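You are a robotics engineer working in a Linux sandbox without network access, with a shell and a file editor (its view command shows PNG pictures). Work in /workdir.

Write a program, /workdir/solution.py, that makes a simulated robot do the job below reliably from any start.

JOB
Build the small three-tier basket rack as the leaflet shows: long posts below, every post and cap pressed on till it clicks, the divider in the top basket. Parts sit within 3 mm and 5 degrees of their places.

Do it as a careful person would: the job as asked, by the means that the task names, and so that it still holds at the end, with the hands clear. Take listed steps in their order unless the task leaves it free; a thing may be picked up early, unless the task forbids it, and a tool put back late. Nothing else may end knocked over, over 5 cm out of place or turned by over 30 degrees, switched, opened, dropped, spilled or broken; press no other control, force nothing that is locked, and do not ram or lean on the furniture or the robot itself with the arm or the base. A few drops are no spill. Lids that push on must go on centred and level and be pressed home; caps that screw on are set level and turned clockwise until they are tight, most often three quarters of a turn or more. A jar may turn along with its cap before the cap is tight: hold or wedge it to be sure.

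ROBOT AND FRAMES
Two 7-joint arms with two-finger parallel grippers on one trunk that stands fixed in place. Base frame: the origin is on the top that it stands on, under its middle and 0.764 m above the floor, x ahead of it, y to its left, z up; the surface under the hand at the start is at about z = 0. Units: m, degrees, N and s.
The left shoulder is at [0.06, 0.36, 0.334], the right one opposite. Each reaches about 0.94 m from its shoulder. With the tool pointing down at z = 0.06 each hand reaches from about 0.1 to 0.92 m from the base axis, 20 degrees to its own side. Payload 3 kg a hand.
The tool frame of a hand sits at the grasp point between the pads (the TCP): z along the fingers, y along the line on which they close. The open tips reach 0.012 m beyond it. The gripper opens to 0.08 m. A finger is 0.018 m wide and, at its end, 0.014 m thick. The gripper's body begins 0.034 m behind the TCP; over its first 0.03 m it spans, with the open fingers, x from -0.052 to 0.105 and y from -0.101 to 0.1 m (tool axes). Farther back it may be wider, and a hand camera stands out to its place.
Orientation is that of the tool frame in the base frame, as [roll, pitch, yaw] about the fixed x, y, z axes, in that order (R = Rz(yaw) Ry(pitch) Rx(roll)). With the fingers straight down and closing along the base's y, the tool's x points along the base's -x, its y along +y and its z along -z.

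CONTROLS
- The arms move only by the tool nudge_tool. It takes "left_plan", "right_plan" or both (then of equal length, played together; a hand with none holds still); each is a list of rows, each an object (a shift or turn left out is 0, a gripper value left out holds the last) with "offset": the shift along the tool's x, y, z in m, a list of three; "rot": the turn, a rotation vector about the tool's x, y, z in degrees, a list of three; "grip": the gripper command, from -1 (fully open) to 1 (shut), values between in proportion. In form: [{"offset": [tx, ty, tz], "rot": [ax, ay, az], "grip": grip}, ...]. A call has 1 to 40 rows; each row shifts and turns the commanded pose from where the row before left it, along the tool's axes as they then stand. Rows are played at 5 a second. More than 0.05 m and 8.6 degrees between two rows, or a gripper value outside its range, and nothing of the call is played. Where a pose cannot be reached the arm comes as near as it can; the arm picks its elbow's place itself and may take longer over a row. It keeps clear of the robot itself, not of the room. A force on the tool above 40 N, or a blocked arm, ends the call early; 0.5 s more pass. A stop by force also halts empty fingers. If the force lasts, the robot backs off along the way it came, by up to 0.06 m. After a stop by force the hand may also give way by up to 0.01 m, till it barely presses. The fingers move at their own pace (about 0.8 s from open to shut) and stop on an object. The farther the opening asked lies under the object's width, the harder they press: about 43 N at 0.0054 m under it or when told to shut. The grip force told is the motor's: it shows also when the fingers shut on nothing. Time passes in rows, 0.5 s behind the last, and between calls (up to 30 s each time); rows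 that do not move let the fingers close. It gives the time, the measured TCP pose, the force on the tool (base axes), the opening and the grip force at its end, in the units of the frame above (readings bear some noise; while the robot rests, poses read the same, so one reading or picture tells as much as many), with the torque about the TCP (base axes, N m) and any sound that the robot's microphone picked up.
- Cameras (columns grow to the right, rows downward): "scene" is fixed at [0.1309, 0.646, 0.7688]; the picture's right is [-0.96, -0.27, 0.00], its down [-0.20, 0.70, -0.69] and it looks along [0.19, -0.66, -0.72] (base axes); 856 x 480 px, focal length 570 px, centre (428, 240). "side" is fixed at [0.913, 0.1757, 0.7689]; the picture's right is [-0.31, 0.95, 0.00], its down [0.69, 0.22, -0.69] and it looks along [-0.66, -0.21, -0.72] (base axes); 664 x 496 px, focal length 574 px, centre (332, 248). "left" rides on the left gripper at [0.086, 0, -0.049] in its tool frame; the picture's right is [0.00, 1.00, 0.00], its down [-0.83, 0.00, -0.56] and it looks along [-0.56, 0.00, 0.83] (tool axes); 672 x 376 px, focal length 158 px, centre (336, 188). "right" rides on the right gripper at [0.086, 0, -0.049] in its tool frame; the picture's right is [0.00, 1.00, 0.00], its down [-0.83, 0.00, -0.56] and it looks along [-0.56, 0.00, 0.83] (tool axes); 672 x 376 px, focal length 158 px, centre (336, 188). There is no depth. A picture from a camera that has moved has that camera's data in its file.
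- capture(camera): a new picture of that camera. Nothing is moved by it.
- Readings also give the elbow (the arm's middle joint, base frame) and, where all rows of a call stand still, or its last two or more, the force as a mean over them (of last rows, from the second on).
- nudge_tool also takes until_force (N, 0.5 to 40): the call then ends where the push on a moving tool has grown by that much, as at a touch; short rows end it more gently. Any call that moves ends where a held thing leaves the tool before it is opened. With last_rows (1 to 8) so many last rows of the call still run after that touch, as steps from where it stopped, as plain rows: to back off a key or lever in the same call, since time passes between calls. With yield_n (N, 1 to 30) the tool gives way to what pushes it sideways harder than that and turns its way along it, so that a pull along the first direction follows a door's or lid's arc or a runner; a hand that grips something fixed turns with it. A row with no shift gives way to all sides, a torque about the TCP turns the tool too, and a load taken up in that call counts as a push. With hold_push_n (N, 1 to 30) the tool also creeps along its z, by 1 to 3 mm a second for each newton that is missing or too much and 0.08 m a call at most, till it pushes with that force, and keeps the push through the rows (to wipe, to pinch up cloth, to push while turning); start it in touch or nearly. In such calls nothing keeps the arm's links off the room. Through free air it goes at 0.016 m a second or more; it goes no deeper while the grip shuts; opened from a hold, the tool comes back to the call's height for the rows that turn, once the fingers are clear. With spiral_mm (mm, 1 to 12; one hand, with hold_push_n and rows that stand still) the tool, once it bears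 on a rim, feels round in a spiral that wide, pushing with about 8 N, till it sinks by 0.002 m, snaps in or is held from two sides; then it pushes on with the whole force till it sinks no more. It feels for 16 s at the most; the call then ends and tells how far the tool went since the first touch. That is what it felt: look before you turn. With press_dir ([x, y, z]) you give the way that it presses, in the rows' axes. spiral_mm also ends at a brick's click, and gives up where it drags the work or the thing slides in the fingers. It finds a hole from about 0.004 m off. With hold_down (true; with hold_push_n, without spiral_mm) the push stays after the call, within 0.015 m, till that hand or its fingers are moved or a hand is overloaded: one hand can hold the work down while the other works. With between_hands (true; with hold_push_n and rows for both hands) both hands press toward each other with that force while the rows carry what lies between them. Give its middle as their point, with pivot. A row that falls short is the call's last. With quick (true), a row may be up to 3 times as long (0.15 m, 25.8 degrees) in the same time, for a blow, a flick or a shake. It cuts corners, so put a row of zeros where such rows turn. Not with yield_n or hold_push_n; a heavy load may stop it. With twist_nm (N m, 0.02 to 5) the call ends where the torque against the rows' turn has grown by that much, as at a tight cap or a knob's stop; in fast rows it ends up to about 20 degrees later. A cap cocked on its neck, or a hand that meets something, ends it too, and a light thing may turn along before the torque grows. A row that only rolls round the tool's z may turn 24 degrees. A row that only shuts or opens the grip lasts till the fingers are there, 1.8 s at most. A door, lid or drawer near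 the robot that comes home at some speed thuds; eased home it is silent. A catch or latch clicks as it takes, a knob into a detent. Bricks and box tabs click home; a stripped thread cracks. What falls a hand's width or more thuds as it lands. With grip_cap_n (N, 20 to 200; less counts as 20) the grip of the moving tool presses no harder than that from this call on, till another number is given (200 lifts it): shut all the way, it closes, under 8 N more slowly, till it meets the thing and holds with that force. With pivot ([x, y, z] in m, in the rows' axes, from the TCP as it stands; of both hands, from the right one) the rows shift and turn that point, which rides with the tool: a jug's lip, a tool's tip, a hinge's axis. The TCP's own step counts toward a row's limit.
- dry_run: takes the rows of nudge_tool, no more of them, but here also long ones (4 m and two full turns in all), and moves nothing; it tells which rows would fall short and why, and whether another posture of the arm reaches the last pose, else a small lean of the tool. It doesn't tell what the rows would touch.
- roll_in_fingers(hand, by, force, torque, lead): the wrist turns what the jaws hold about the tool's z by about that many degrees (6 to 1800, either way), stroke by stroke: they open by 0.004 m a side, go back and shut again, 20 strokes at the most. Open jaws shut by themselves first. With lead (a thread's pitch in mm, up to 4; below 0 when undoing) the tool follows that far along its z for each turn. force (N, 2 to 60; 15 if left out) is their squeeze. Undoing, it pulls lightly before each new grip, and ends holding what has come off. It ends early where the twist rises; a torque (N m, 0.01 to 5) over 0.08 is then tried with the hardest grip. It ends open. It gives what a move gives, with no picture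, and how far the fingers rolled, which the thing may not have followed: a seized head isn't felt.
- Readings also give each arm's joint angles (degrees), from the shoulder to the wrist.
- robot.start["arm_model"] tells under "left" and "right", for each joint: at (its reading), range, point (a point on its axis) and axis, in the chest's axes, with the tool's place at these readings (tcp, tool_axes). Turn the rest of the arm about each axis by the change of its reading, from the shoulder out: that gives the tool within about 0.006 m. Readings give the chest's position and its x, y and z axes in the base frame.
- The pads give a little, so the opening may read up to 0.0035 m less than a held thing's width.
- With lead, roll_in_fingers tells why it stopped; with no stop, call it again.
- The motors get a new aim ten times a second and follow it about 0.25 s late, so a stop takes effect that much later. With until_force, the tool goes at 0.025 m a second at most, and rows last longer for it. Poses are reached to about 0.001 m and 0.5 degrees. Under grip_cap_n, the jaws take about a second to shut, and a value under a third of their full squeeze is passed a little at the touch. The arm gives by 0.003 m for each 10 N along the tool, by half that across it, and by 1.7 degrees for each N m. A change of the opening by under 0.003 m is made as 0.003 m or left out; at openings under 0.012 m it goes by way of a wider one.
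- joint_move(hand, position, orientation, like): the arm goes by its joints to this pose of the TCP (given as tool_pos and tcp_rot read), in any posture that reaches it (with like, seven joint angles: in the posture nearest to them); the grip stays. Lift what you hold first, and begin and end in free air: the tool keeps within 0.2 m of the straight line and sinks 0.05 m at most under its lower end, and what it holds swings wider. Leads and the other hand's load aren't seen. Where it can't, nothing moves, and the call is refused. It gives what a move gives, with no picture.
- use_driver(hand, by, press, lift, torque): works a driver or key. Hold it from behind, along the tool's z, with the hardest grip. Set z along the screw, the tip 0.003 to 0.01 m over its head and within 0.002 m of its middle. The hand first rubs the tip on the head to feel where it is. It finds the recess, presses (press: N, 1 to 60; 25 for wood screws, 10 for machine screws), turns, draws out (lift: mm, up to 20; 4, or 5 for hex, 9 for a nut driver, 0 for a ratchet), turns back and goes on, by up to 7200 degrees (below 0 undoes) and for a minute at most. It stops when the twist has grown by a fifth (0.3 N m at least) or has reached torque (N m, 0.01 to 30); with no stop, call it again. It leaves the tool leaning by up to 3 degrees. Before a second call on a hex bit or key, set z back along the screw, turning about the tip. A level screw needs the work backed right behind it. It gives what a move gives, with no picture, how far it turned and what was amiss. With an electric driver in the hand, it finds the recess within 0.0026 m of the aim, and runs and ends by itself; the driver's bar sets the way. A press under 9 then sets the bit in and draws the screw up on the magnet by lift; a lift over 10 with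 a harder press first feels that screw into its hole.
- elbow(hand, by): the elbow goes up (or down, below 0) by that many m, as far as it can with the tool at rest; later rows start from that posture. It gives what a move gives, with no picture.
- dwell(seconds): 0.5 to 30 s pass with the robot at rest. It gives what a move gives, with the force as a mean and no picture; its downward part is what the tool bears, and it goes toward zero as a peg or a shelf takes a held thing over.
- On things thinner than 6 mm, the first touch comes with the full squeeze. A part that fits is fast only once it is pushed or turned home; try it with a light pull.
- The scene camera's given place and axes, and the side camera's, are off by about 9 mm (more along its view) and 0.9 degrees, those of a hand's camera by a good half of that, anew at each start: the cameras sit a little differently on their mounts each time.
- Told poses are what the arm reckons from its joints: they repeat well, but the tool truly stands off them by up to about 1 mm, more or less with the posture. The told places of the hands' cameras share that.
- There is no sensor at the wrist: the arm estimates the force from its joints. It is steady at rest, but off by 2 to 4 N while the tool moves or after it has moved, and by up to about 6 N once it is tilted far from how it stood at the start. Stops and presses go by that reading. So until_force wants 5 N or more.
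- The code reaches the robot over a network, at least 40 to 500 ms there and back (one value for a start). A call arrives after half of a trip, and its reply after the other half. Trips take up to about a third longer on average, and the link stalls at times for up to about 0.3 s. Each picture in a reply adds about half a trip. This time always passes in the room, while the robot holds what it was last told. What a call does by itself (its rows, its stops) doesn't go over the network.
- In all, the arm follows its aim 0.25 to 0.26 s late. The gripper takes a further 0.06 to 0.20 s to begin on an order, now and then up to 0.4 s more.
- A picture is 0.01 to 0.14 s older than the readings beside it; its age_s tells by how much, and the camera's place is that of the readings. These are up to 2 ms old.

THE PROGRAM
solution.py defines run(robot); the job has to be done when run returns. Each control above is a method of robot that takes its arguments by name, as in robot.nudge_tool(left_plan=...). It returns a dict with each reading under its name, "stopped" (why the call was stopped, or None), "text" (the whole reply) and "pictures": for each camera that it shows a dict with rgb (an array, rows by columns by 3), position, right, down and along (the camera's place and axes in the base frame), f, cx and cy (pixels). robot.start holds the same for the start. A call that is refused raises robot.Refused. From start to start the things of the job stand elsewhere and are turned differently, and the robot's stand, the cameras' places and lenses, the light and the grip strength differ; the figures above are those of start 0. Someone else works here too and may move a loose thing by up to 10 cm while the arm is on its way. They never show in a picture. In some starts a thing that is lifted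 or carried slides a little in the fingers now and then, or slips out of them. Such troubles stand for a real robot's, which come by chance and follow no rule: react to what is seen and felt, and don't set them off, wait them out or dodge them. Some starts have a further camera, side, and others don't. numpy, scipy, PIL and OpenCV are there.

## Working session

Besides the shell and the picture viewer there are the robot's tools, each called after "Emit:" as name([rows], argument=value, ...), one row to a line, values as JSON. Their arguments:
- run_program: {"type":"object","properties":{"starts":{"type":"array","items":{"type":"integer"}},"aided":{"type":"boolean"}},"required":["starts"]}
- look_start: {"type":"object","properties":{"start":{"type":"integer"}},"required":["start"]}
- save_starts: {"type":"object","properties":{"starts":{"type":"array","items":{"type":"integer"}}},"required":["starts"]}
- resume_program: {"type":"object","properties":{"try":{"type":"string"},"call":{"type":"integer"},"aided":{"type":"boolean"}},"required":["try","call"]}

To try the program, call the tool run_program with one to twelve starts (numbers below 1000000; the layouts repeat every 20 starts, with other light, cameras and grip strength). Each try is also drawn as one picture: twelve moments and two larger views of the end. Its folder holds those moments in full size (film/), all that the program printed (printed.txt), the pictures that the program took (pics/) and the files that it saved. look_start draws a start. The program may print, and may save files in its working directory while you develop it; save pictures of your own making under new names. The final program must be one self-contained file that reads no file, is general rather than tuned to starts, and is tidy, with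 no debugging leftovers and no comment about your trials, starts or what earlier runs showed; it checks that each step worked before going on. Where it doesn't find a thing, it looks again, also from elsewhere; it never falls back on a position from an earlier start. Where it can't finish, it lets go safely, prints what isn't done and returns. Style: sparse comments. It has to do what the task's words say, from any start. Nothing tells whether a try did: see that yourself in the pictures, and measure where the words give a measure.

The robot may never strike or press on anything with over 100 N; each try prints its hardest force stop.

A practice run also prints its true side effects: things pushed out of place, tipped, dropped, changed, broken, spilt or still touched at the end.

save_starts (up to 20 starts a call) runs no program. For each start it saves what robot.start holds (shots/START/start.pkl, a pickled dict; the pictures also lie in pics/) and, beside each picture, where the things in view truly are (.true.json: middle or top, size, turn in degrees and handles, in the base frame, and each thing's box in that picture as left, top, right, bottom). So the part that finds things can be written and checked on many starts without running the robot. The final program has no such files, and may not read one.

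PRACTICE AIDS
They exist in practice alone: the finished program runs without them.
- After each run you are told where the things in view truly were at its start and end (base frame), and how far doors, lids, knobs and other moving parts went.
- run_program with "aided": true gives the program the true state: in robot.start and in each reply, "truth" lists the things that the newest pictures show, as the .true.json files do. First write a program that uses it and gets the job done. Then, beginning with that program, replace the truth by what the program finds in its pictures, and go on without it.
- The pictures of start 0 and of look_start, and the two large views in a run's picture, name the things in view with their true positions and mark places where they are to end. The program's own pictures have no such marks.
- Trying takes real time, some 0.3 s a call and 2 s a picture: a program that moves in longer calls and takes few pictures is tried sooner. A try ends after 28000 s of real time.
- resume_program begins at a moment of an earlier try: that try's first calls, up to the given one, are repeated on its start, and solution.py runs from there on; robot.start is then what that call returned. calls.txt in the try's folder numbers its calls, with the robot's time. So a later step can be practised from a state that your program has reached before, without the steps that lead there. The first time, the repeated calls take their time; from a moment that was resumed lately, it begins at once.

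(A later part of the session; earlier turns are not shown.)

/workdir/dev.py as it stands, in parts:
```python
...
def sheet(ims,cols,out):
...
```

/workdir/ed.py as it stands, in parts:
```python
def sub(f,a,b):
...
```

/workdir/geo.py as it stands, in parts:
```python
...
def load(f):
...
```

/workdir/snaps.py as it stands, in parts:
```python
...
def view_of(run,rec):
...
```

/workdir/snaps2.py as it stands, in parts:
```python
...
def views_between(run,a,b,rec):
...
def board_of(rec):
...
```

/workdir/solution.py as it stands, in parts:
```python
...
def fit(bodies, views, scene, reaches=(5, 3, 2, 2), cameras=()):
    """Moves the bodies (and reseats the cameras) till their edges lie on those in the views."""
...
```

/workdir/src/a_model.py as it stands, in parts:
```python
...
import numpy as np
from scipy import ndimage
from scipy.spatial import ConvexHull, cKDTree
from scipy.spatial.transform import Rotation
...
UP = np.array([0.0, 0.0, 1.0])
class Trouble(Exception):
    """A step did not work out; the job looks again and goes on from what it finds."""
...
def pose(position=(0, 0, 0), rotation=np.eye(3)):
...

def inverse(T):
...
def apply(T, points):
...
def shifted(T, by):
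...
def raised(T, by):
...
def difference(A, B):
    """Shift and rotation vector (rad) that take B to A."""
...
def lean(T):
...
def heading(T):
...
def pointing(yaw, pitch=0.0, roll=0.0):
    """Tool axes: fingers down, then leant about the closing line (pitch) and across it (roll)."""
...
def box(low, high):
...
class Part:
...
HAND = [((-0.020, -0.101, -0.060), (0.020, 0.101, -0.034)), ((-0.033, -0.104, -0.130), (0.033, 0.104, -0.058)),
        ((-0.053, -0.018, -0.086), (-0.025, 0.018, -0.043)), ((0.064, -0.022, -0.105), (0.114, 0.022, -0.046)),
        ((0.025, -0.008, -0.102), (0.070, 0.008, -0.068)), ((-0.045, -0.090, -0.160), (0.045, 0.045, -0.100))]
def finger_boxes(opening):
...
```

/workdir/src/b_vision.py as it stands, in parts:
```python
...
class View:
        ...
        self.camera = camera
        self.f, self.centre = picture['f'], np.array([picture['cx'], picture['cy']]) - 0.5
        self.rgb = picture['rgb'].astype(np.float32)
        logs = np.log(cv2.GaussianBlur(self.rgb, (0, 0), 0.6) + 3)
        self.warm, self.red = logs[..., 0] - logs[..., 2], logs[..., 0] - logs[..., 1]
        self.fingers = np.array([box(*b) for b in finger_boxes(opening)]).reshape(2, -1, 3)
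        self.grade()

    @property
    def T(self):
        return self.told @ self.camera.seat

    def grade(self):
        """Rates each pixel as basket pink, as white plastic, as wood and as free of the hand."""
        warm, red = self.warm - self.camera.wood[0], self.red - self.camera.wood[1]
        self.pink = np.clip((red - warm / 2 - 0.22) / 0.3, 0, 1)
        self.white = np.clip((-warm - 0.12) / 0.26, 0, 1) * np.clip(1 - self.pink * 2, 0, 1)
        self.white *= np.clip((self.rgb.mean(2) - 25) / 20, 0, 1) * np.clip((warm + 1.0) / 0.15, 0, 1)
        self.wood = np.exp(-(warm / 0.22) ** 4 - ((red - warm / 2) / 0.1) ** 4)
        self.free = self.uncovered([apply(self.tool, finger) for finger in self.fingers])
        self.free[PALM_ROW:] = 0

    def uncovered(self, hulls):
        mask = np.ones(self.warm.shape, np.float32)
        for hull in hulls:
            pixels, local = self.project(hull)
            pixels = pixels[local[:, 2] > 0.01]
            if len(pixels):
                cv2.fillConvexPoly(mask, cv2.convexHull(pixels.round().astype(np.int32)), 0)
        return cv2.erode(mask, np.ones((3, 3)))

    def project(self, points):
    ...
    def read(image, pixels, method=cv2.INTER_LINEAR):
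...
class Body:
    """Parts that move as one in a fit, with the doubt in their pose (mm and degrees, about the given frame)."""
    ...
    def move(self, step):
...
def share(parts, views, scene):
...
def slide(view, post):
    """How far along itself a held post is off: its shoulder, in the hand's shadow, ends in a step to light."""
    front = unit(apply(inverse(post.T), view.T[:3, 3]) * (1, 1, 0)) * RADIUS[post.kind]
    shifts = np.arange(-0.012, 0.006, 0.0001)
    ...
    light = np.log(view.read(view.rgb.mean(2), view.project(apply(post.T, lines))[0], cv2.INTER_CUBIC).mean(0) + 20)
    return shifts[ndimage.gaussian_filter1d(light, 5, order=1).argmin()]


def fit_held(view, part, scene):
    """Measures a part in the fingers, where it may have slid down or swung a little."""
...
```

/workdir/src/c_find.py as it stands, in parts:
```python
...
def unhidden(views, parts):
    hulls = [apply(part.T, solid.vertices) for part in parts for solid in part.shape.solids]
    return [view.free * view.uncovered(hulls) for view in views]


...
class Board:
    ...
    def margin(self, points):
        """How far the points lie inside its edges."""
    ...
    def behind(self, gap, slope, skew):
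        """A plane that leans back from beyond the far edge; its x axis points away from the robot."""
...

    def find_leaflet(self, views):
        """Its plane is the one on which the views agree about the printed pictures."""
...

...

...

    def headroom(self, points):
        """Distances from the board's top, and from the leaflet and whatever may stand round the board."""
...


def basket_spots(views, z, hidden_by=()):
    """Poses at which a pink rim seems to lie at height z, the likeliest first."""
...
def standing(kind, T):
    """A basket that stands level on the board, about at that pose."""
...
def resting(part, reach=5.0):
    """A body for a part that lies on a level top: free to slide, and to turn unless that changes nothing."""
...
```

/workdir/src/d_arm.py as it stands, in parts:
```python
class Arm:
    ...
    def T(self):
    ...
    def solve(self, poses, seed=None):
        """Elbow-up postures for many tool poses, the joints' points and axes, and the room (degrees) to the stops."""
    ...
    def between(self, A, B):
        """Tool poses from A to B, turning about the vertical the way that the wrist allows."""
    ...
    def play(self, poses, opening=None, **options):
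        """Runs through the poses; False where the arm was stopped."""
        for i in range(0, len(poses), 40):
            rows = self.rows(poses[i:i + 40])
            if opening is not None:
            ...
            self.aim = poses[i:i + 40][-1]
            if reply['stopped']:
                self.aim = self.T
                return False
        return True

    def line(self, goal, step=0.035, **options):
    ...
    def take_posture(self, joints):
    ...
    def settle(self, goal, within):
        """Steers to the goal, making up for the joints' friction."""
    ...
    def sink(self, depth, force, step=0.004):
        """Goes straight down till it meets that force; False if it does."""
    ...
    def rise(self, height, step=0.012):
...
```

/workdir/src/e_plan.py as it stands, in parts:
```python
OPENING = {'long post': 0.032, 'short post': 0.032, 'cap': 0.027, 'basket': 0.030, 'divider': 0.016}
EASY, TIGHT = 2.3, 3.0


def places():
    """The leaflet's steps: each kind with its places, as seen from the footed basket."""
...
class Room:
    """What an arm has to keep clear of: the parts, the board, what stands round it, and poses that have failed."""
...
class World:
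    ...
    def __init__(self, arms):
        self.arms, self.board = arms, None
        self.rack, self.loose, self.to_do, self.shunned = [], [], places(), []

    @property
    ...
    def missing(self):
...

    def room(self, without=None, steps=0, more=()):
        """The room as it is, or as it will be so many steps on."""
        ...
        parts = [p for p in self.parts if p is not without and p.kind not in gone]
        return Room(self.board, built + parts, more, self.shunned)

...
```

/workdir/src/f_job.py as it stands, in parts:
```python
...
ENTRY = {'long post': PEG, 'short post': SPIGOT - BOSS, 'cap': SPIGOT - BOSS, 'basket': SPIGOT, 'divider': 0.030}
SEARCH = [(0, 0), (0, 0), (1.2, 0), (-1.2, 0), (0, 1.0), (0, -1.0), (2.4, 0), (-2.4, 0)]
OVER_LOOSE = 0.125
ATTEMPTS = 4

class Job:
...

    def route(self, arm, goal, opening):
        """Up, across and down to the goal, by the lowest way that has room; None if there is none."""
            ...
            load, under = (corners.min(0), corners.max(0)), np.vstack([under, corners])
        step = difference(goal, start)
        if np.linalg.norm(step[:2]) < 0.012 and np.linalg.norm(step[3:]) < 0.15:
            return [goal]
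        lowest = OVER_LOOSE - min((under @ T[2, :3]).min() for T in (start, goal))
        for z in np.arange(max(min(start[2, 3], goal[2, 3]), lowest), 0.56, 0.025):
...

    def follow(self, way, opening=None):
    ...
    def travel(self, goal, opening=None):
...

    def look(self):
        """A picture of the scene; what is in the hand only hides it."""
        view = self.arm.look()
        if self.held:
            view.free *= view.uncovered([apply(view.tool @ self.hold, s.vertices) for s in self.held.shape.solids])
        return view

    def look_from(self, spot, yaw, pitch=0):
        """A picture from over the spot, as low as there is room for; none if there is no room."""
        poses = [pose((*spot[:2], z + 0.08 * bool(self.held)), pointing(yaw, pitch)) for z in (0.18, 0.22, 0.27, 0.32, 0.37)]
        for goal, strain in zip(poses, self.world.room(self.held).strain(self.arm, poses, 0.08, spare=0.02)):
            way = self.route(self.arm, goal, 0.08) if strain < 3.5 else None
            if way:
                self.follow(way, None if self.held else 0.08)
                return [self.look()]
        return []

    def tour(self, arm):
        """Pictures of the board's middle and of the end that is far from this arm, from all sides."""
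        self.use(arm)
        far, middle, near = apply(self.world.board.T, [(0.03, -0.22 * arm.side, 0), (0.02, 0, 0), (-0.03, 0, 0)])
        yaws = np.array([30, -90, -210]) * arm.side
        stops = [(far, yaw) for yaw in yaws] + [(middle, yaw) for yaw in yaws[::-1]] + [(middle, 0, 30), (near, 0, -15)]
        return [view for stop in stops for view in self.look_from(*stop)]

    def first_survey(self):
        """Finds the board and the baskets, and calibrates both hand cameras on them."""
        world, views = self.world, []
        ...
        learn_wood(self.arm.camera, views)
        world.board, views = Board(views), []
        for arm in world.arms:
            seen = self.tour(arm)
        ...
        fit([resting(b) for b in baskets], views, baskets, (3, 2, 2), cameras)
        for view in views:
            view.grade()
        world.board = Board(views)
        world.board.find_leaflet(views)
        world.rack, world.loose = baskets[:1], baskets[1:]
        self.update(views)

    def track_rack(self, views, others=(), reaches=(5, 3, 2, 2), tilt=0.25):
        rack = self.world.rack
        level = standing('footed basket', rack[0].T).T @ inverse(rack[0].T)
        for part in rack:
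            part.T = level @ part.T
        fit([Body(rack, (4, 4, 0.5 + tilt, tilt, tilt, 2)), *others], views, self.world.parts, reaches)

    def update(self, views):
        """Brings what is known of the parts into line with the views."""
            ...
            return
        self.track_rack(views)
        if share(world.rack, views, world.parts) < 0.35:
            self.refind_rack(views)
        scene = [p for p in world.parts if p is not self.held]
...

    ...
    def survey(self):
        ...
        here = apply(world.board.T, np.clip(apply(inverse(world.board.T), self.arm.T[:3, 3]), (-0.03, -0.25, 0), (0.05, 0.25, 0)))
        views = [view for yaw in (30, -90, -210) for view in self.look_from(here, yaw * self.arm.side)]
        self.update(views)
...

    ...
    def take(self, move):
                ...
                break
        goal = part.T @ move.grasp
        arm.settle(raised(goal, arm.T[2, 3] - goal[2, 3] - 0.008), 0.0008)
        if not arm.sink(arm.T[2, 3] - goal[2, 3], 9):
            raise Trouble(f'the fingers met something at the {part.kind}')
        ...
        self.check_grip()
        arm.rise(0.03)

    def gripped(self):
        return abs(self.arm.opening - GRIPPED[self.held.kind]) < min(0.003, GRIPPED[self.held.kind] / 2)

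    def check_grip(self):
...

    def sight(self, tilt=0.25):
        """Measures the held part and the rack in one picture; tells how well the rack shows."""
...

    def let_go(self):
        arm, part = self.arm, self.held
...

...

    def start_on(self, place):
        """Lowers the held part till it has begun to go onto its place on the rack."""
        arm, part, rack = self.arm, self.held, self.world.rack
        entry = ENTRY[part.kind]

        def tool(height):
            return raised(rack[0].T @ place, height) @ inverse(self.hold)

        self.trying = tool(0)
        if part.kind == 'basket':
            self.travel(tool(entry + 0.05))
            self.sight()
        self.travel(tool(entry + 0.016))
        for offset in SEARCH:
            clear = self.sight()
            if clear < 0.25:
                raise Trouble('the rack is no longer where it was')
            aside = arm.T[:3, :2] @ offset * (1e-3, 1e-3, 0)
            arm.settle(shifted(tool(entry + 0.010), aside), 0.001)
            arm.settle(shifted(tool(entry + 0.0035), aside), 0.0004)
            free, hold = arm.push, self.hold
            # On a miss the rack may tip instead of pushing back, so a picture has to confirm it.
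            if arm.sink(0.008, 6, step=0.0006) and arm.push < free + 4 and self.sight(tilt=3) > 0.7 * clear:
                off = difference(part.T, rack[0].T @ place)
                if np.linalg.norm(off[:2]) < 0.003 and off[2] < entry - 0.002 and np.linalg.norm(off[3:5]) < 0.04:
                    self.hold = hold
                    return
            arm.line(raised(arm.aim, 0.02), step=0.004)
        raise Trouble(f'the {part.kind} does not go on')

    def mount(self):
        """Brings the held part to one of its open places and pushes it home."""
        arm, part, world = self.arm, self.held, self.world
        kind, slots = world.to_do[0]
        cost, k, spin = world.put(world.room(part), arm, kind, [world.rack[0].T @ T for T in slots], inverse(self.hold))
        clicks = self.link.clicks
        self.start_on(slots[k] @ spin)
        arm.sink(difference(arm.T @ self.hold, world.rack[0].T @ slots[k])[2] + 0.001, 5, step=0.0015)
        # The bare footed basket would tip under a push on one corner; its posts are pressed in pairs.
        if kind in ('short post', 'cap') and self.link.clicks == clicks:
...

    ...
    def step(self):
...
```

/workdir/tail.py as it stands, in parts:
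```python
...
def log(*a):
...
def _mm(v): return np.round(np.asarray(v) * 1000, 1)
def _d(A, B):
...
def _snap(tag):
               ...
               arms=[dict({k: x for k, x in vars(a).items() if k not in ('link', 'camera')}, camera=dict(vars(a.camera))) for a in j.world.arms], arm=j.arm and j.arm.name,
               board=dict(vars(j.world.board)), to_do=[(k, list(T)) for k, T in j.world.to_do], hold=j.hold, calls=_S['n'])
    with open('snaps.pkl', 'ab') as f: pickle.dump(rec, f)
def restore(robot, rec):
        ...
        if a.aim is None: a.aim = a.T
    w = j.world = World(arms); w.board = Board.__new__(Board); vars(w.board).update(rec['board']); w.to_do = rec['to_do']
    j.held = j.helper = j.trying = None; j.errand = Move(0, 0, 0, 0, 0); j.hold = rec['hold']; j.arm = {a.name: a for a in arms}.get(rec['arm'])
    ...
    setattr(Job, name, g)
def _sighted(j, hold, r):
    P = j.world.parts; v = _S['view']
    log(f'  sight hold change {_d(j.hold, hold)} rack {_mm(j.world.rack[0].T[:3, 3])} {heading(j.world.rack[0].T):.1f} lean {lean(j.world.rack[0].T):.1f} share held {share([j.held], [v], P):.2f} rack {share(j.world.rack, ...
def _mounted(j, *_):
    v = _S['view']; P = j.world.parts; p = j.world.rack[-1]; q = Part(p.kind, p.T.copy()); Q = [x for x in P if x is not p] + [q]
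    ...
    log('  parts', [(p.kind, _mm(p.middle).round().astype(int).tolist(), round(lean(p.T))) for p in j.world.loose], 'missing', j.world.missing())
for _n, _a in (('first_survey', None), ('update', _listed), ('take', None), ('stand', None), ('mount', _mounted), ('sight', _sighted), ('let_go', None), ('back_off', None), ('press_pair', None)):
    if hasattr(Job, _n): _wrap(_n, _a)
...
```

View /workdir/v/a.png

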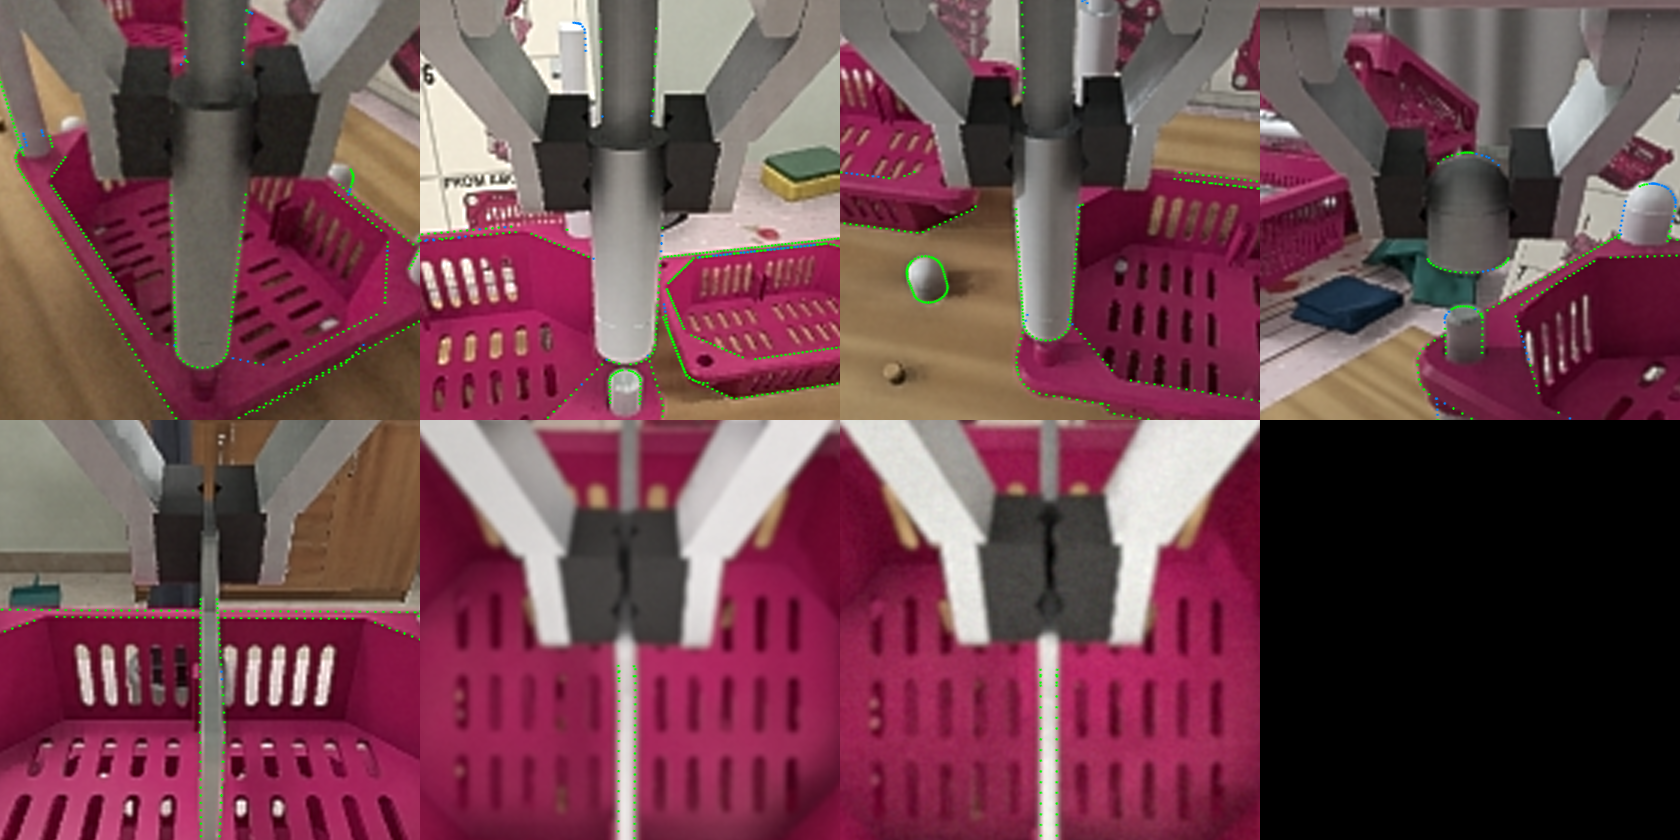

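```bash
cd /workdir; grep -B4 "left the tool" runs/01[3-6]*/log.txt | grep -v look | cut -c6-200 | sed 's/log.txt//; s/; the commanded.*//'
```

```text
013_start2/-  #193 t327 r4 [345.7 262.8  55.4] F[0.  0.9 0.5] w30.0 u9  
013_start2/-  #194 t329 r1 [345.9 262.9  55.7] F[0.3 0.9 0.9] w8.7   
013_start2/-  #195 t330 r3 [344.8 263.1  85.9] F[ 0.3  0.6 -2.1] w8.4   
013_start2/-mount 
013_start2/:  #196 t332 r14 [333.6 236.4 248.6] F[ 0.7  1.9 -1.8] w0.0  [ 35  26  37 102 -30  57  -3] stopped in row 6 (right hand): the held thing left the tool
013_start2/:TROUBLE in mount: right arm: stopped in row 6 (right hand): the held thing left the tool

013_start2/-update 
013_start2/-  parts [('basket', [436, -242, 32], 0), ('short post', [248, -143, 50], 0), ('divider', [440, -44, 36], 0), ('cap', [414, 38, 21], 0), ('short post', [246, -194, 50], 0), ('sh
013_start2/-mount 
013_start2/-  #269 t438 r18 [378.9  14.5 259.5] F[ 0.3  1.2 -0.1] w8.0  [ 36  -1  12 130   8  58 -49] 
013_start2/:  #270 t439 r2 [378.2  13.9 226.3] F[-0.9  2.1  0.1] w0.0   stopped in row 2 (right hand): the held thing left the tool
013_start2/:TROUBLE in mount: right arm: stopped in row 2 (right hand): the held thing left the tool

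016_start0/-  #225 t299 r1 [346.9 264.5  73.6] F[-0.9 -2.4  0.7] w29.9   
016_start0/-  #226 t301 r5 [346.7 264.9  54.7] F[-0.9 -1.3  1.6] w29.9 u9  
016_start0/-  #227 t302 r1 [346.6 264.9  54.7] F[-0.8 -1.1  1.9] w8.7   
016_start0/:  #228 t303 r3 [347.3 264.3  85.3] F[0.2 0.  1.2] w0.0   stopped in row 3 (right hand): the held thing left the tool

016_start2/-  #256 t377 r1 [296.3 180.9  24.8] F[-0.9  1.   1.3] w26.6   
016_start2/-  #257 t379 r1 [296.4 180.8  24.9] F[-0.8  1.   1.4] w17.9   
016_start2/-  #258 t380 r3 [296.2 180.7  54.9] F[ 1.2  2.1 -0.6] w17.9   
016_start2/-stand 
016_start2/:  #260 t383 r11 [255.1 253.4 139.2] F[ 0.1 -0.3  0.2] w0.0  [  50   36   24   98   -9   56 -136] heard: thud | stopped in row 9 (right hand): the held thing left the tool; the 
016_start2/:TROUBLE in stand: right arm: stopped in row 9 (right hand): the held thing left the tool

016_start2/-  #474 t712 r1 [ 472.2 -297.8   71.5] F[0.2 3.2 0. ] w30.8   
016_start2/-  #475 t714 r5 [ 472.2 -298.    55.5] F[ 1.2  2.  -0.8] w30.8 u9  
016_start2/-  #476 t715 r1 [ 472.3 -298.1   55.3] F[ 1.2  2.  -0.5] w8.7   
016_start2/:  #477 t716 r3 [ 471.8 -297.9   85.4] F[-0.2  1.8 -2.6] w0.0   stopped in row 3 (right hand): the held thing left the tool

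016_start2/-update 
016_start2/-  parts [('cap', [460, 263, 20], 0), ('cap', [421, 258, 20], 0), ('cap', [480, 222, 20], 0), ('divider', [440, -44, 37], 0), ('cap', [297, 227, 20], 0), ('basket', [311, 10, 24
016_start2/-mount 
016_start2/:  #580 t860 r10 [305.1  17.9 320. ] F[ 0.6  1.  -1. ] w0.0  [  42  -16   15  138    0   58 -182] stopped in row 6 (right hand): the held thing left the tool
016_start2/:TROUBLE in mount: right arm: stopped in row 6 (right hand): the held thing left the tool

016_start7/-  #146 t267 r1 [254.1 154.   82.2] F[-0.2 -0.7  1. ] w32.0   
016_start7/-  #147 t268 r1 [254.2 153.9  82. ] F[-0.5 -0.7  0.7] w15.0   
016_start7/-  #148 t269 r3 [253.8 153.8 112.9] F[-1.  -0.1 -0.8] w15.0   
016_start7/-mount 
016_start7/:  #150 t271 r18 [253.9 138.7 197. ] F[-2.1  0.1  0.1] w0.0  [ 59   9  10 130  -2  42 -37] heard: thud | stopped in row 5 (right hand): the held thing left the tool; the command
016_start7/:TROUBLE in mount: right arm: stopped in row 5 (right hand): the held thing left the tool
```

```bash
cd /workdir; ls runs/016_start2/film runs/013_start2/film; python3 - <<'EOF'
import cv2,glob,numpy as np
ims=[]
for r in ('016_start2','013_start2'):
    f=sorted(glob.glob(f'runs/{r}/film/*'))
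    for x in f[-2:]: im=cv2.imread(x); ims.append(cv2.resize(im,(800,int(800*im.shape[0]/im.shape[1]))))
H=max(i.shape[0] for i in ims); ims=[cv2.copyMakeBorder(i,0,H-i.shape[0],0,0,0) for i in ims]
cv2.imwrite('v/a.png',np.vstack([np.hstack(ims[:2]),np.hstack(ims[2:])]))
EOF
```

```text
runs/013_start2/film:
00_0s.png
01_21s.png
02_49s.png
03_68s.png
04_91s.png
05_141s.png
06_171s.png
07_215s.png
08_258s.png
09_303s.png
10_380s.png
11_445s.png

runs/016_start2/film:
00_0s.png
01_36s.png
02_58s.png
03_95s.png
04_156s.png
05_197s.png
06_279s.png
07_346s.png
08_487s.png
09_676s.png
10_750s.png
11_869s.png
```

View /workdir/v/a.png

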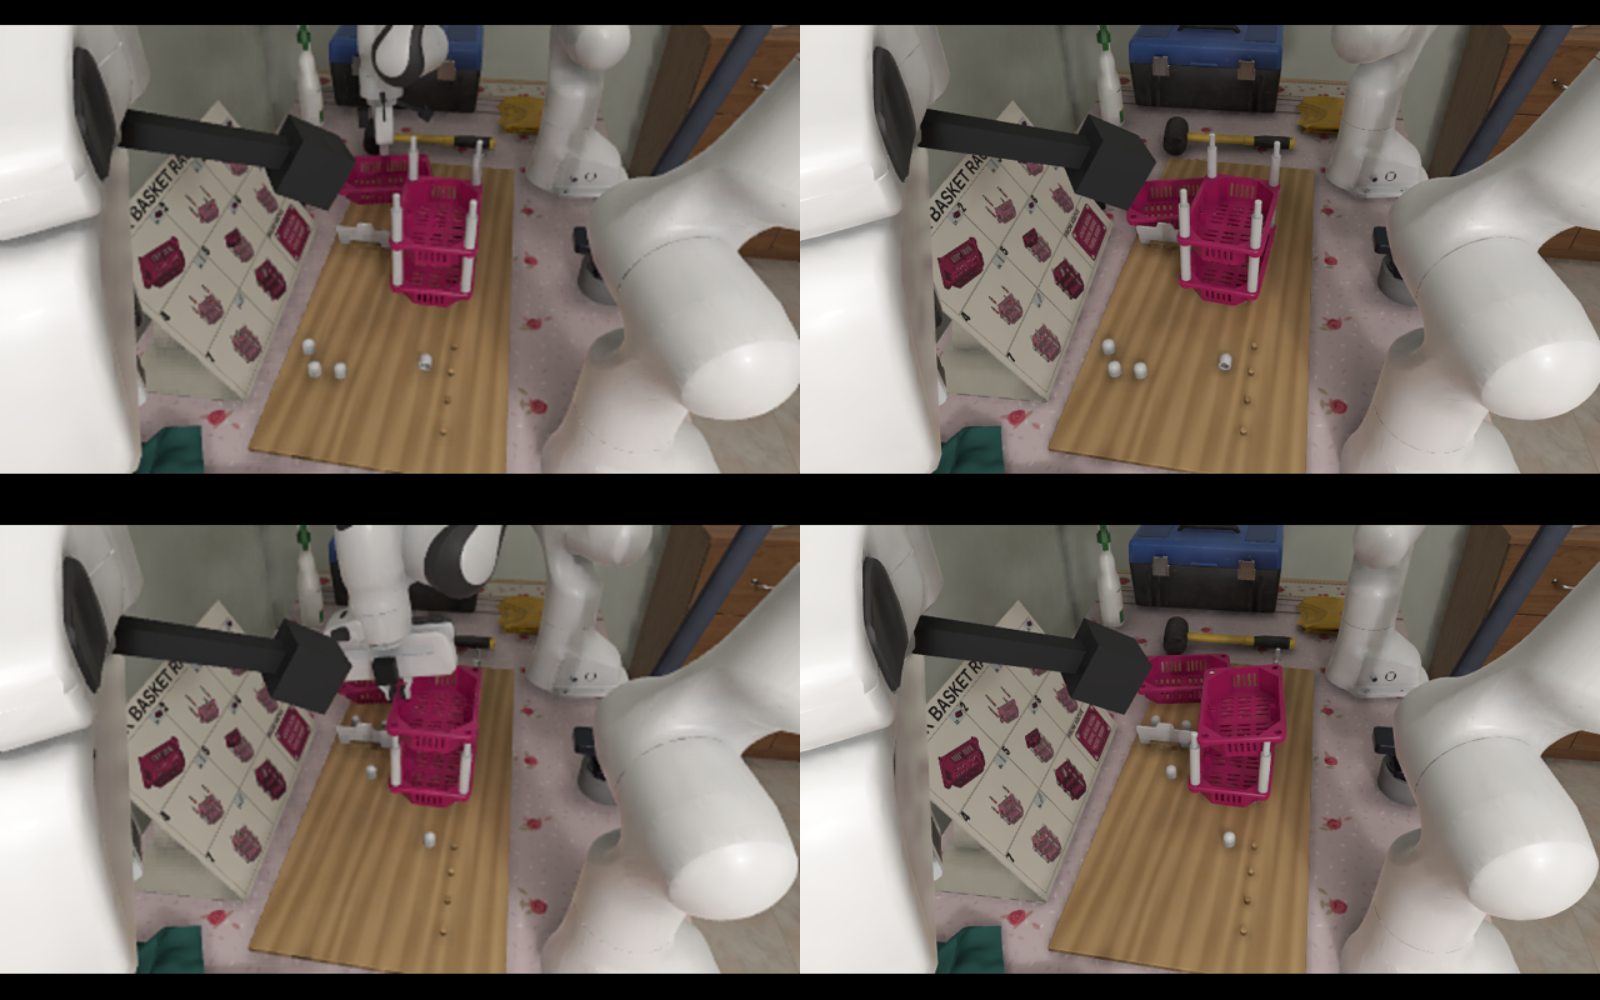

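```bash
cd /workdir; cat > x5.py <<'EOF'
from snaps2 import *
def calibrated(run):
    R=load(run); r=[x for x in R if x['tag']=='first_survey'][0]
    V=views_between(run,11,r['n'],r); cams=[V[0].camera,V[-1].camera]
    for c in cams: c.seat=np.eye(4)
    b=board_of(r)
    spots=[T for T in basket_spots(V,0.057) if b.margin(T[:3,3])>-0.03]
    B=[Part('basket',T) for T in spots[:3]]
    fit([Body([x],(10,10,4,.5,.5,5)) for x in B],V,B,(12,12,8,8,5,5,3,2),cams)
    B.sort(key=lambda b:-b.T[2,3]); B=[standing(k,x.T) for k,x in zip(('footed basket','basket','basket'),B)]
    fit([resting(x) for x in B],V,B,(3,2,2),cams)
    for v in V: v.grade()
    return V,B,Board(V)
if __name__=='__main__':
  for s in range(12):
    V,B,b=calibrated(f'016_start{s}'); b.find_leaflet(V); L=inverse(b.T)@b.leaflet
    def xat(y,z): n=L[:3,0]; return round((n@L[:3,3]-n[1]*y-n[2]*z)/n[0]*1000)
    print(s,b.half*1000,(apply(inverse(b.T),B[0].middle)*1000).round(1),'x at z=0,.1,.25',[xat(0,z) for z in (0,.1,.25)],'y=+-.2',xat(.2,.1),xat(-.2,.1))
EOF
python3 x5.py
```

```text
0 [168. 377.] [-35.4   0.1  34.2] x at z=0,.1,.25 [201, 259, 346] y=+-.2 255 262
1 [168. 378.] [-35.6   0.2  33.6] x at z=0,.1,.25 [207, 265, 352] y=+-.2 261 268
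2 [168.15 379.21] [-35.1   0.5  33.9] x at z=0,.1,.25 [214, 274, 364] y=+-.2 267 281
3 [168. 377.] [-35.7  -0.5  33.9] x at z=0,.1,.25 [196, 257, 349] y=+-.2 260 253
4 [168. 377.] [-35.6   1.   33.8] x at z=0,.1,.25 [194, 255, 347] y=+-.2 255 255
5 [168. 378.] [-35.7   0.1  34.3] x at z=0,.1,.25 [194, 255, 347] y=+-.2 255 255
6 [168. 378.] [-35.    0.1  33.8] x at z=0,.1,.25 [194, 255, 347] y=+-.2 255 255
7 [168.36 378.91] [-35.1  -0.5  33.8] x at z=0,.1,.25 [202, 263, 355] y=+-.2 260 267
8 [167. 378.] [-35.    0.7  34.2] x at z=0,.1,.25 [192, 250, 337] y=+-.2 257 243
9 [167. 377.] [-35.7  -0.6  33.7] x at z=0,.1,.25 [189, 250, 342] y=+-.2 253 246
10 [168. 378.] [-34.9   0.9  34.4] x at z=0,.1,.25 [194, 255, 347] y=+-.2 255 255
11 [168.07 377.22] [-35.5   0.8  34.3] x at z=0,.1,.25 [196, 245, 318] y=+-.2 245 245
```

```bash
cd /workdir; cat > x6.py <<'EOF'
from x5 import *
from scipy.optimize import minimize
for s in range(12):
    V,B,b=calibrated(f'016_start{s}'); masks=unhidden(V,B); t=time.time()
    sheet_ = np.stack(np.meshgrid(0.0, np.arange(-0.2, 0.2, 0.003), np.arange(0.02, 0.24, 0.003)), -1)[:, 0]
    def stack(setting):
        pixels=[v.project(apply(b.behind(*setting),sheet_))[0] for v in V]
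        return np.array([(v.read(v.pink,p),v.read(m,p)) for v,m,p in zip(V,masks,pixels)]).swapaxes(0,1)
    def discord(setting):
        pink,seen=stack(setting)
        pink=pink*seen; total=pink.sum(0)
        agree=(total**2-(pink**2).sum(0)).sum(); most=((pink**2)*(seen.sum(0)-seen)).sum()
        return 1-agree/(most+1e-6)
    best=min(product(np.arange(0.0,0.08,0.008),range(15,41,5),[0]),key=discord)
    r=minimize(discord,best,method='Nelder-Mead',options=dict(initial_simplex=best+np.r_[np.zeros((1,3)),np.diag([0.006,3,2])],xatol=0.1,fatol=1e-3))
    L=inverse(b.T)@b.behind(*r.x)
    def xat(y,z): n=L[:3,0]; return round((n@L[:3,3]-n[1]*y-n[2]*z)/n[0]*1000)
    print(s,round(time.time()-t,1),np.round(r.x*(1000,1,1),1),round(r.fun,3),[xat(0,z) for z in (0,.1,.25)],'y=+-.2',xat(.2,.1),xat(-.2,.1))
    if s in (2,11):
        pixels=[v.project(apply(b.behind(*r.x),sheet_))[0] for v in V]
        ims=[cv2.resize(np.clip(v.read(v.rgb,p)*v.read(m,p)[...,None],0,255).astype(np.uint8)[...,::-1].transpose(1,0,2)[::-1,::-1],None,fx=3,fy=3) for v,m,p in zip(V,masks,pixels)]
        sheet(ims,4,f'v/l{s}.png')
EOF
python3 x6.py
```

```text
0 0.8 [26.3 31.5  0. ] 0.093 [200, 261, 353] y=+-.2 261 261
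1 0.8 [35.  29.6  0.6] 0.063 [208, 265, 350] y=+-.2 263 267
2 0.7 [41.3 29.4  2.5] 0.085 [215, 271, 356] y=+-.2 262 280
3 0.7 [23.8 29.4 -1.1] 0.068 [197, 253, 338] y=+-.2 257 249
4 0.7 [22.  29.9  0.1] 0.069 [195, 253, 339] y=+-.2 252 253
5 0.7 [18.6 32.4 -0.1] 0.068 [192, 256, 351] y=+-.2 256 256
6 0.7 [22.9 29.4  0.2] 0.062 [196, 252, 337] y=+-.2 252 253
7 0.9 [30.8 29.3  1.3] 0.062 [204, 260, 344] y=+-.2 256 265
8 0.8 [18.1 31.3 -2. ] 0.092 [191, 251, 343] y=+-.2 259 244
9 0.6 [17.6 30.1 -1. ] 0.068 [190, 248, 335] y=+-.2 251 244
10 0.8 [20.9 30.4  0.1] 0.057 [194, 253, 341] y=+-.2 253 253
11 0.6 [20.6 28.9  0.3] 0.077 [194, 249, 331] y=+-.2 248 250
```

View /workdir/v/l2.png

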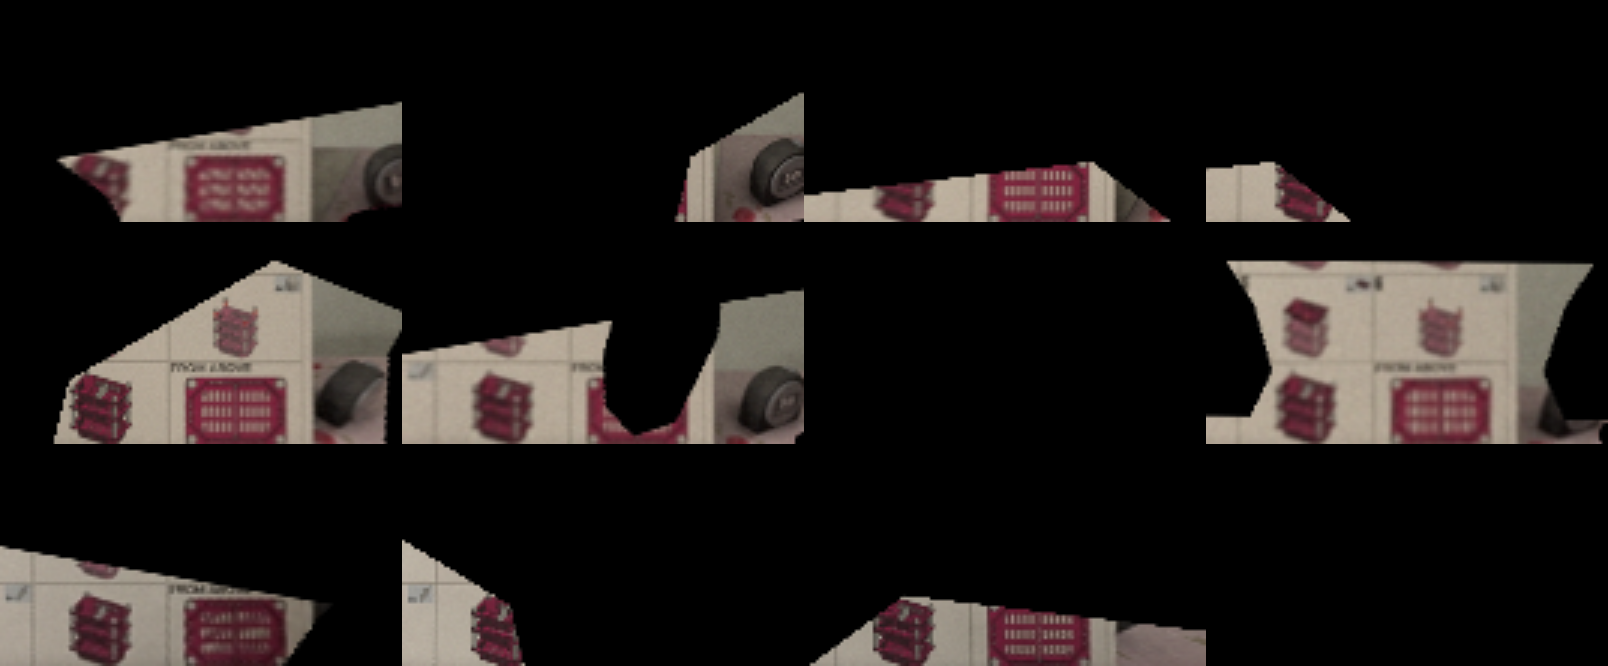

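```bash
cd /workdir; cat runs/01[3-7]*/log.txt | grep '^  #.* t[0-9]' | sed -E 's/^.* w[0-9.]+ +(u[0-9]+)? *(\[[^]]*\])? *//' | sed -E 's/[0-9.-]+/N/g' | sort | uniq -c | sort -rn | cut -c1-220 | head -30; python3 - <<'EOF'
import json,glob
print(json.load(open('/workdir/shots/0/pics/000_scene.true.json'))['things'][:3])
print(sorted({t['name'] for f in glob.glob('/workdir/shots/0/pics/*.true.json') for t in json.load(open(f))['things']}))
EOF
```

```text
   5045 
    168 stops so far: N, the hardest at N N
    150 hardest press of base, trunk or arm so far: N N | stops so far: N
    109 stopped in row N (left hand): the force on the tool changed by as much as was asked; the commanded pose now lies on the row's line, as far along as the tool got
    106 stopped in row N (right hand): the force on the tool changed by as much as was asked; the commanded pose now lies on the row's line, as far along as the tool got
     96 heard: snap
     24 the left forearm leant on something, up to N N | hardest press of base, trunk or arm so far: N N | stops so far: N
     11 the left forearm leant on something, up to N N | hardest press of base, trunk or arm so far: N N | stops so far: N | stopped in row N (left hand): the arm was blocked (forearm on something outside);
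      6 stops so far: N, the hardest at N N | stopped in row N (left hand): the force on the tool changed by as much as was asked; the commanded pose now lies on the row's line, as far along as the tool got
      6 heard: snap | stops so far: N, the hardest at N N
      5 stopped in row N (right hand): the held thing left the tool; the commanded pose is now the measured one
      4 hardest press of base, trunk or arm so far: N N | stops so far: N | stopped in row N (left hand): the force on the tool changed by as much as was asked; the commanded pose now lies on the row's line,
      4 hardest press of base, trunk or arm so far: N N | stops so far: N | stopped in row N (left hand): the force on the tool changed by as much as was asked; the commanded pose now lies on the row's line
      3 right hand out of reach, approached as far as the arm can: row N (row N: the arm is stretched; short by N m and N degrees)
      3 left hand out of reach, approached as far as the arm can: row N
      2 the left forearm leant on something, up to N N
      2 stops so far: N, the hardest at N N | stopped in row N (left hand): the force on the tool passed its limit at N N (the readings are from after the stop); the commanded pose is now the measured one
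      2 heard: thud | stopped in row N (right hand): the held thing left the tool; the commanded pose is now the measured one
      1 the left forearm leant on something, up to N N | stops so far: N, the hardest at N N
      1 the left forearm leant on something, up to N N | hardest press of base, trunk or arm so far: N N
      1 right hand out of reach, approached as far as the arm can: row N
      1 left hand out of reach, approached as far as the arm can: row N | stops so far: N, the hardest at N N
      1 left hand out of reach, approached as far as the arm can: row N (row N: the arm would meet the other arm; short by N m and N degrees)
      1 heard: snap | hardest press of base, trunk or arm so far: N N | stops so far: N
[{'name': 'small footed basket', 'centre': [0.31, 0.02, 0.041], 'size': [0.2, 0.136, 0.063], 'yaw': -90.0, 'tilt': 0, 'foot_top_z': [0.009, 0.072], 'box': [355, 201, 462, 307]}, {'name': 'small basket', 'centre': [0.41, 0.265, 0.032], 'size': [0.2, 0.136, 0.046], 'yaw': -90.0, 'tilt': 0, 'foot_top_z': [0.009, 0.055], 'box': [223, 295, 363, 434]}, {'name': 'small basket', 'centre': [0.41, -0.225, 0.032], 'size': [0.2, 0.136, 0.046], 'yaw': -90.0, 'tilt': 0, 'foot_top_z': [0.009, 0.055], 'box': [350, 121, 441, 200]}]
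['basket divider', 'long post', 'post cap', 'short post', 'small basket', 'small footed basket']
```

```bash
cd /workdir; python3 - <<'EOF'
from ed import *
f='src/c_find.py'
between(f,"    def find_leaflet(self, views):","    def headroom",'''    def find_leaflet(self, views, masks):
        """Its plane is the one on which the views agree about the printed pictures."""
        sheet = np.stack(np.meshgrid(0.0, np.arange(-0.2, 0.2, 0.003), np.arange(0.02, 0.24, 0.003)), -1)[:, 0]

        def discord(setting):
            pixels = [v.project(apply(self.behind(*setting), sheet))[0] for v in views]
            seen = np.array([View.read(mask, p) for mask, p in zip(masks, pixels)])
            pink = np.array([View.read(v.pink, p) for v, p in zip(views, pixels)]) * seen
            return 1 - (pink * (pink.sum(0) - pink)).sum() / ((pink ** 2 * (seen.sum(0) - seen)).sum() + 1e-6)

        rough = min(product(np.arange(0.0, 0.08, 0.008), range(15, 41, 5), [0]), key=discord)
        simplex = rough + np.vstack([np.zeros(3), np.diag([0.006, 3, 2])])
        best = optimize.minimize(discord, rough, method='Nelder-Mead',
                                 options={'initial_simplex': simplex, 'xatol': 0.1, 'fatol': 1e-3})
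        if best.fun < 0.3:
            self.leaflet = self.behind(*best.x)

''')
sub('src/a_model.py',"from scipy import ndimage\n","from scipy import ndimage, optimize\n")
f='src/b_vision.py'
sub(f,"def uncovered(self, hulls):","def uncovered(self, hulls, margin=1):")
sub(f,"return cv2.erode(mask, np.ones((3, 3)))","return cv2.erode(mask, np.ones((3, 3)), iterations=margin)")
sub(f,"""    return shifts[ndimage.gaussian_filter1d(light, 5, order=1).argmin()]
""","""    step = -ndimage.gaussian_filter1d(light, 5, order=1)
    return shifts[step.argmax()] if step.max() > 0.002 else 0.0
""")
sub('src/a_model.py','''    @property
    def span(self):''','''    @property
    def hulls(self):
        return [apply(self.T, solid.vertices) for solid in self.shape.solids]

    @property
    def span(self):''')
sub('src/c_find.py',"hulls = [apply(part.T, solid.vertices) for part in parts for solid in part.shape.solids]","hulls = [hull for part in parts for hull in part.hulls]")

f='src/d_arm.py'
sub(f,'''            if reply['stopped']:
                self.aim = self.T
                return False
        return True
''','''            if 'leant on' in reply['text'] and poses[-1][2, 3] <= start[2, 3]:
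                self.aim = self.T
                raise Trouble(f'the {self.name} arm touched something')
            if reply['stopped']:
                self.aim = self.T
                return False
        return True
''')
sub(f,'''        """Runs through the poses; False where the arm was stopped."""
''','''        """Runs through the poses; False where the arm was stopped."""
        start = self.aim
''')

f='src/f_job.py'
between(f,"    def look(self):","    def tour",'''    def look(self):
        """A picture of the scene. What is in the hand is measured in it first, and then left out."""
        view, part = self.arm.look(), self.held
        if part:
            self.check_grip()
            part.T = view.tool @ self.hold
            fit_held(view, part, self.world.parts)
            self.hold = inverse(view.tool) @ part.T
            view.free *= view.uncovered(part.hulls, 4)
        return view

    def look_from(self, poses):
        """A picture from the first of the poses that has room; none if none has."""
        opening = self.arm.opening if self.held else 0.08
        strains = self.world.room(self.held).strain(self.arm, poses, opening, self.load(), 0.015)
        for goal, strain in zip(poses, strains):
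            way = self.route(self.arm, goal, opening) if strain < 4 and goal[2, 3] > self.world.clearance() else None
            if way:
                self.follow(way, None if self.held else opening)
                return [self.look()]
        return []

    def look_down(self, spot, yaw, pitch=0):
        return self.look_from([pose((*spot[:2], z + 0.08 * bool(self.held)), pointing(yaw, pitch))
                               for z in (0.18, 0.22, 0.27, 0.32, 0.37)])

''')
sub(f,"for view in self.look_from(*stop)]","for view in self.look_down(*stop)]")
sub(f,"for view in self.look_from(here, yaw * self.arm.side)]","for view in self.look_down(here, yaw * self.arm.side)]")
between(f,"    def route(self","        step = difference(goal, start)",'''    def load(self):
        """The box round the held part, in the tool's axes."""
        if self.held:
            corners = apply(self.hold, self.held.shape.vertices)
            return corners.min(0), corners.max(0)
        return None

    def route(self, arm, goal, opening):
        """Up, across and down to the goal, by the lowest way that has room; None if there is none."""
        start, load = arm.aim, self.load() if arm is self.arm else None
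        room = self.world.room(self.held, more=[a.skin(a.T) for a in (self.arm, self.helper) if a not in (arm, None)])
        under = np.vstack([box(*b) for b in HAND + finger_boxes(opening) + [load] if b])
''')
sub(f,"lowest = OVER_LOOSE - min(","lowest = self.world.clearance() - min(")
sub(f,"OVER_LOOSE = 0.125\n","")
sub(f,"        world.board, views = Board(views), []\n","        world.board = Board(views)\n")
sub(f,"world.board.find_leaflet(views)","world.board.find_leaflet(views, unhidden(views, baskets))")
sub(f,"""        for view in views:
            view.grade()
""","""        if min(share(baskets, [v for v in views if v.camera is c], baskets) for c in cameras) < 0.55:
            raise Trouble('the hand cameras do not agree about the baskets')
        for view in views:
            view.grade()
""")
sub(f,"""        self.update(views)

    def track_rack(self, views, others=(), reaches=(5, 3, 2, 2), tilt=0.25):
        rack = self.world.rack
""","""        self.update(views)
        world.note_holders()

    def track_rack(self, views, reaches=(5, 3, 2, 2), tilt=0.25):
        \"\"\"Measures the rack's place; tells how well it shows there.\"\"\"
        rack = self.world.rack
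""")
sub(f,"""tilt, tilt, 2)), *others], views, self.world.parts, reaches)
""","""tilt, tilt, 2))], views, self.world.parts, reaches)
        return share(rack, views, self.world.parts)
""")
sub(f,"""        self.track_rack(views)
        if share(world.rack, views, world.parts) < 0.35:
""","""        if self.track_rack(views) < 0.35:
""")
between(f,"    def sight(self","    def let_go","")
sub(f,"""        goal = part.T @ move.grasp
        arm.settle(raised""","""        goal = part.T @ move.grasp
        arm.take_posture(arm.solve([arm.T])[0][0])
        arm.settle(raised""")
sub(f,"""        arm.rise(0.03)

    def gripped""","""        arm.rise(0.03)
        self.check_grip()

    def gripped""")
between(f,"    def start_on","    def mount",'''    def start_on(self, place):
        """Lowers the held part till it has begun to go onto its place on the rack."""
        arm, part, rack = self.arm, self.held, self.world.rack
        entry, hides_rack = ENTRY[part.kind], part.kind == 'basket'

        def tool(height):
            return raised(rack[0].T @ place, height) @ inverse(self.hold)

        self.trying = tool(0)
        for offset in SEARCH:
            if hides_rack:
                across = (rack[0].T[:3, 3] - tool(0)[:3, 3]) * (1, 1, 0)
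                views = self.look_from([shifted(tool(entry + h), across * k) for k in (1.3, 0.9) for h in (0.06, 0.09)])
            else:
                self.travel(tool(entry + 0.016))
                views = [self.look()]
            clear = self.track_rack(views)
            if views and clear < 0.3:
                raise Trouble('the rack is no longer where it was')
            if hides_rack:
                self.travel(tool(entry + 0.016))
                self.look()
            aside = arm.T[:3, :2] @ offset * (1e-3, 1e-3, 0)
            arm.settle(shifted(tool(entry + 0.010), aside), 0.001)
            arm.settle(shifted(tool(entry + 0.0035), aside), 0.0004)
            free, hold = arm.push, self.hold
            if arm.sink(0.008, 6, step=0.0006) and arm.push < free + 4:
                # On a miss the rack may tip instead of pushing back, so a picture has to confirm it.
                view = self.look()
                steady = hides_rack or self.track_rack([view], tilt=3) > 0.7 * clear
                off = difference(part.T, rack[0].T @ place)
                if steady and np.linalg.norm(off[:2]) < 0.003 and off[2] < entry - 0.002 and np.linalg.norm(off[3:5]) < 0.04:
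                    self.hold = hold
                    return
            self.check_grip()
            arm.rise(0.02, step=0.004)
        raise Trouble(f'the {part.kind} does not go on')

''')

f='src/e_plan.py'
sub(f,"EASY, TIGHT = 2.3, 3.0\n","EASY, TIGHT = 2.3, 3.0\nOVER_LOOSE = 0.125\n")
sub(f,"""self.to_do, self.shunned = [], [], places(), []
""","""self.to_do, self.shunned, self.holders = [], [], places(), [], []
""")
sub(f,"""    def room(self, without""",'''    def note_holders(self):
        """The posts and the divider come on little holders, which stay on the board."""
        for part in self.loose:
            if 'post' in part.kind or part.kind == 'divider':
                skin = part.shape.skin
                self.holders.append(raised_points(apply(part.T, skin[skin[:, 2] < 0.004]), 0.006))

    def clearance(self):
        """The height above which nothing can be that has been moved or has fallen."""
        return max(p.span[1] for p in self.rack) + 0.1 if self.rack and 'basket' in self.missing() else OVER_LOOSE

    def room(self, without''')
sub(f,"raised_points(apply(part.T, skin[skin[:, 2] < 0.004]), 0.006)","apply(part.T, skin[skin[:, 2] < 0.004]) + UP * 0.006")
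sub(f,"return Room(self.board, built + parts, more, self.shunned)","return Room(self.board, built + parts, [*more, *self.holders], self.shunned)")

f='tail.py'
sub(f,"hold=j.hold, calls=_S['n'])","hold=j.hold, calls=_S['n'], holders=j.world.holders)")
sub(f,"w.to_do = rec['to_do']","w.to_do = rec['to_do']; w.holders = rec['holders']")
between(f,"def _sighted","def _mounted",'''_jlook = Job.look
def jlook(j):
    hold = j.hold; v = _jlook(j)
    if j.held: log(f'  sight hold change {_d(j.hold, hold)}'); _snap('sight')
    return v
Job.look = jlook
_track = Job.track_rack
def track(j, views, *a, **k):
    r = _track(j, views, *a, **k); T = j.world.rack[0].T
    log(f'  rack {_mm(T[:3, 3])} {heading(T):.1f} lean {lean(T):.1f} share {r:.2f} views {len(views)}'); return r
Job.track_rack = track
''')
sub(f,"('sight', _sighted), ","")
EOF
python3 - <<'EOF'
import cv2,glob,sys
sys.path.insert(0,'/workdir')
from snaps2 import *
R=load('016_start4'); r=[x for x in R if x['tag']=='mount'][-1]; v=view_of('016_start4',r)
r2=[x for x in R if x['tag']=='take'][-1]
V=views_between('016_start4',500,700,r); best=sorted(V,key=lambda v:-v.n)[:1]+sorted(V,key=lambda v:abs(v.n-r2['n']))[:1]
sheet([cv2.resize(v.rgb[::-1,::-1,::-1].astype(np.uint8),None,fx=1.5,fy=1.5) for v in best],2,'v/a.png')
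EOF
```

```text
(no output)
```

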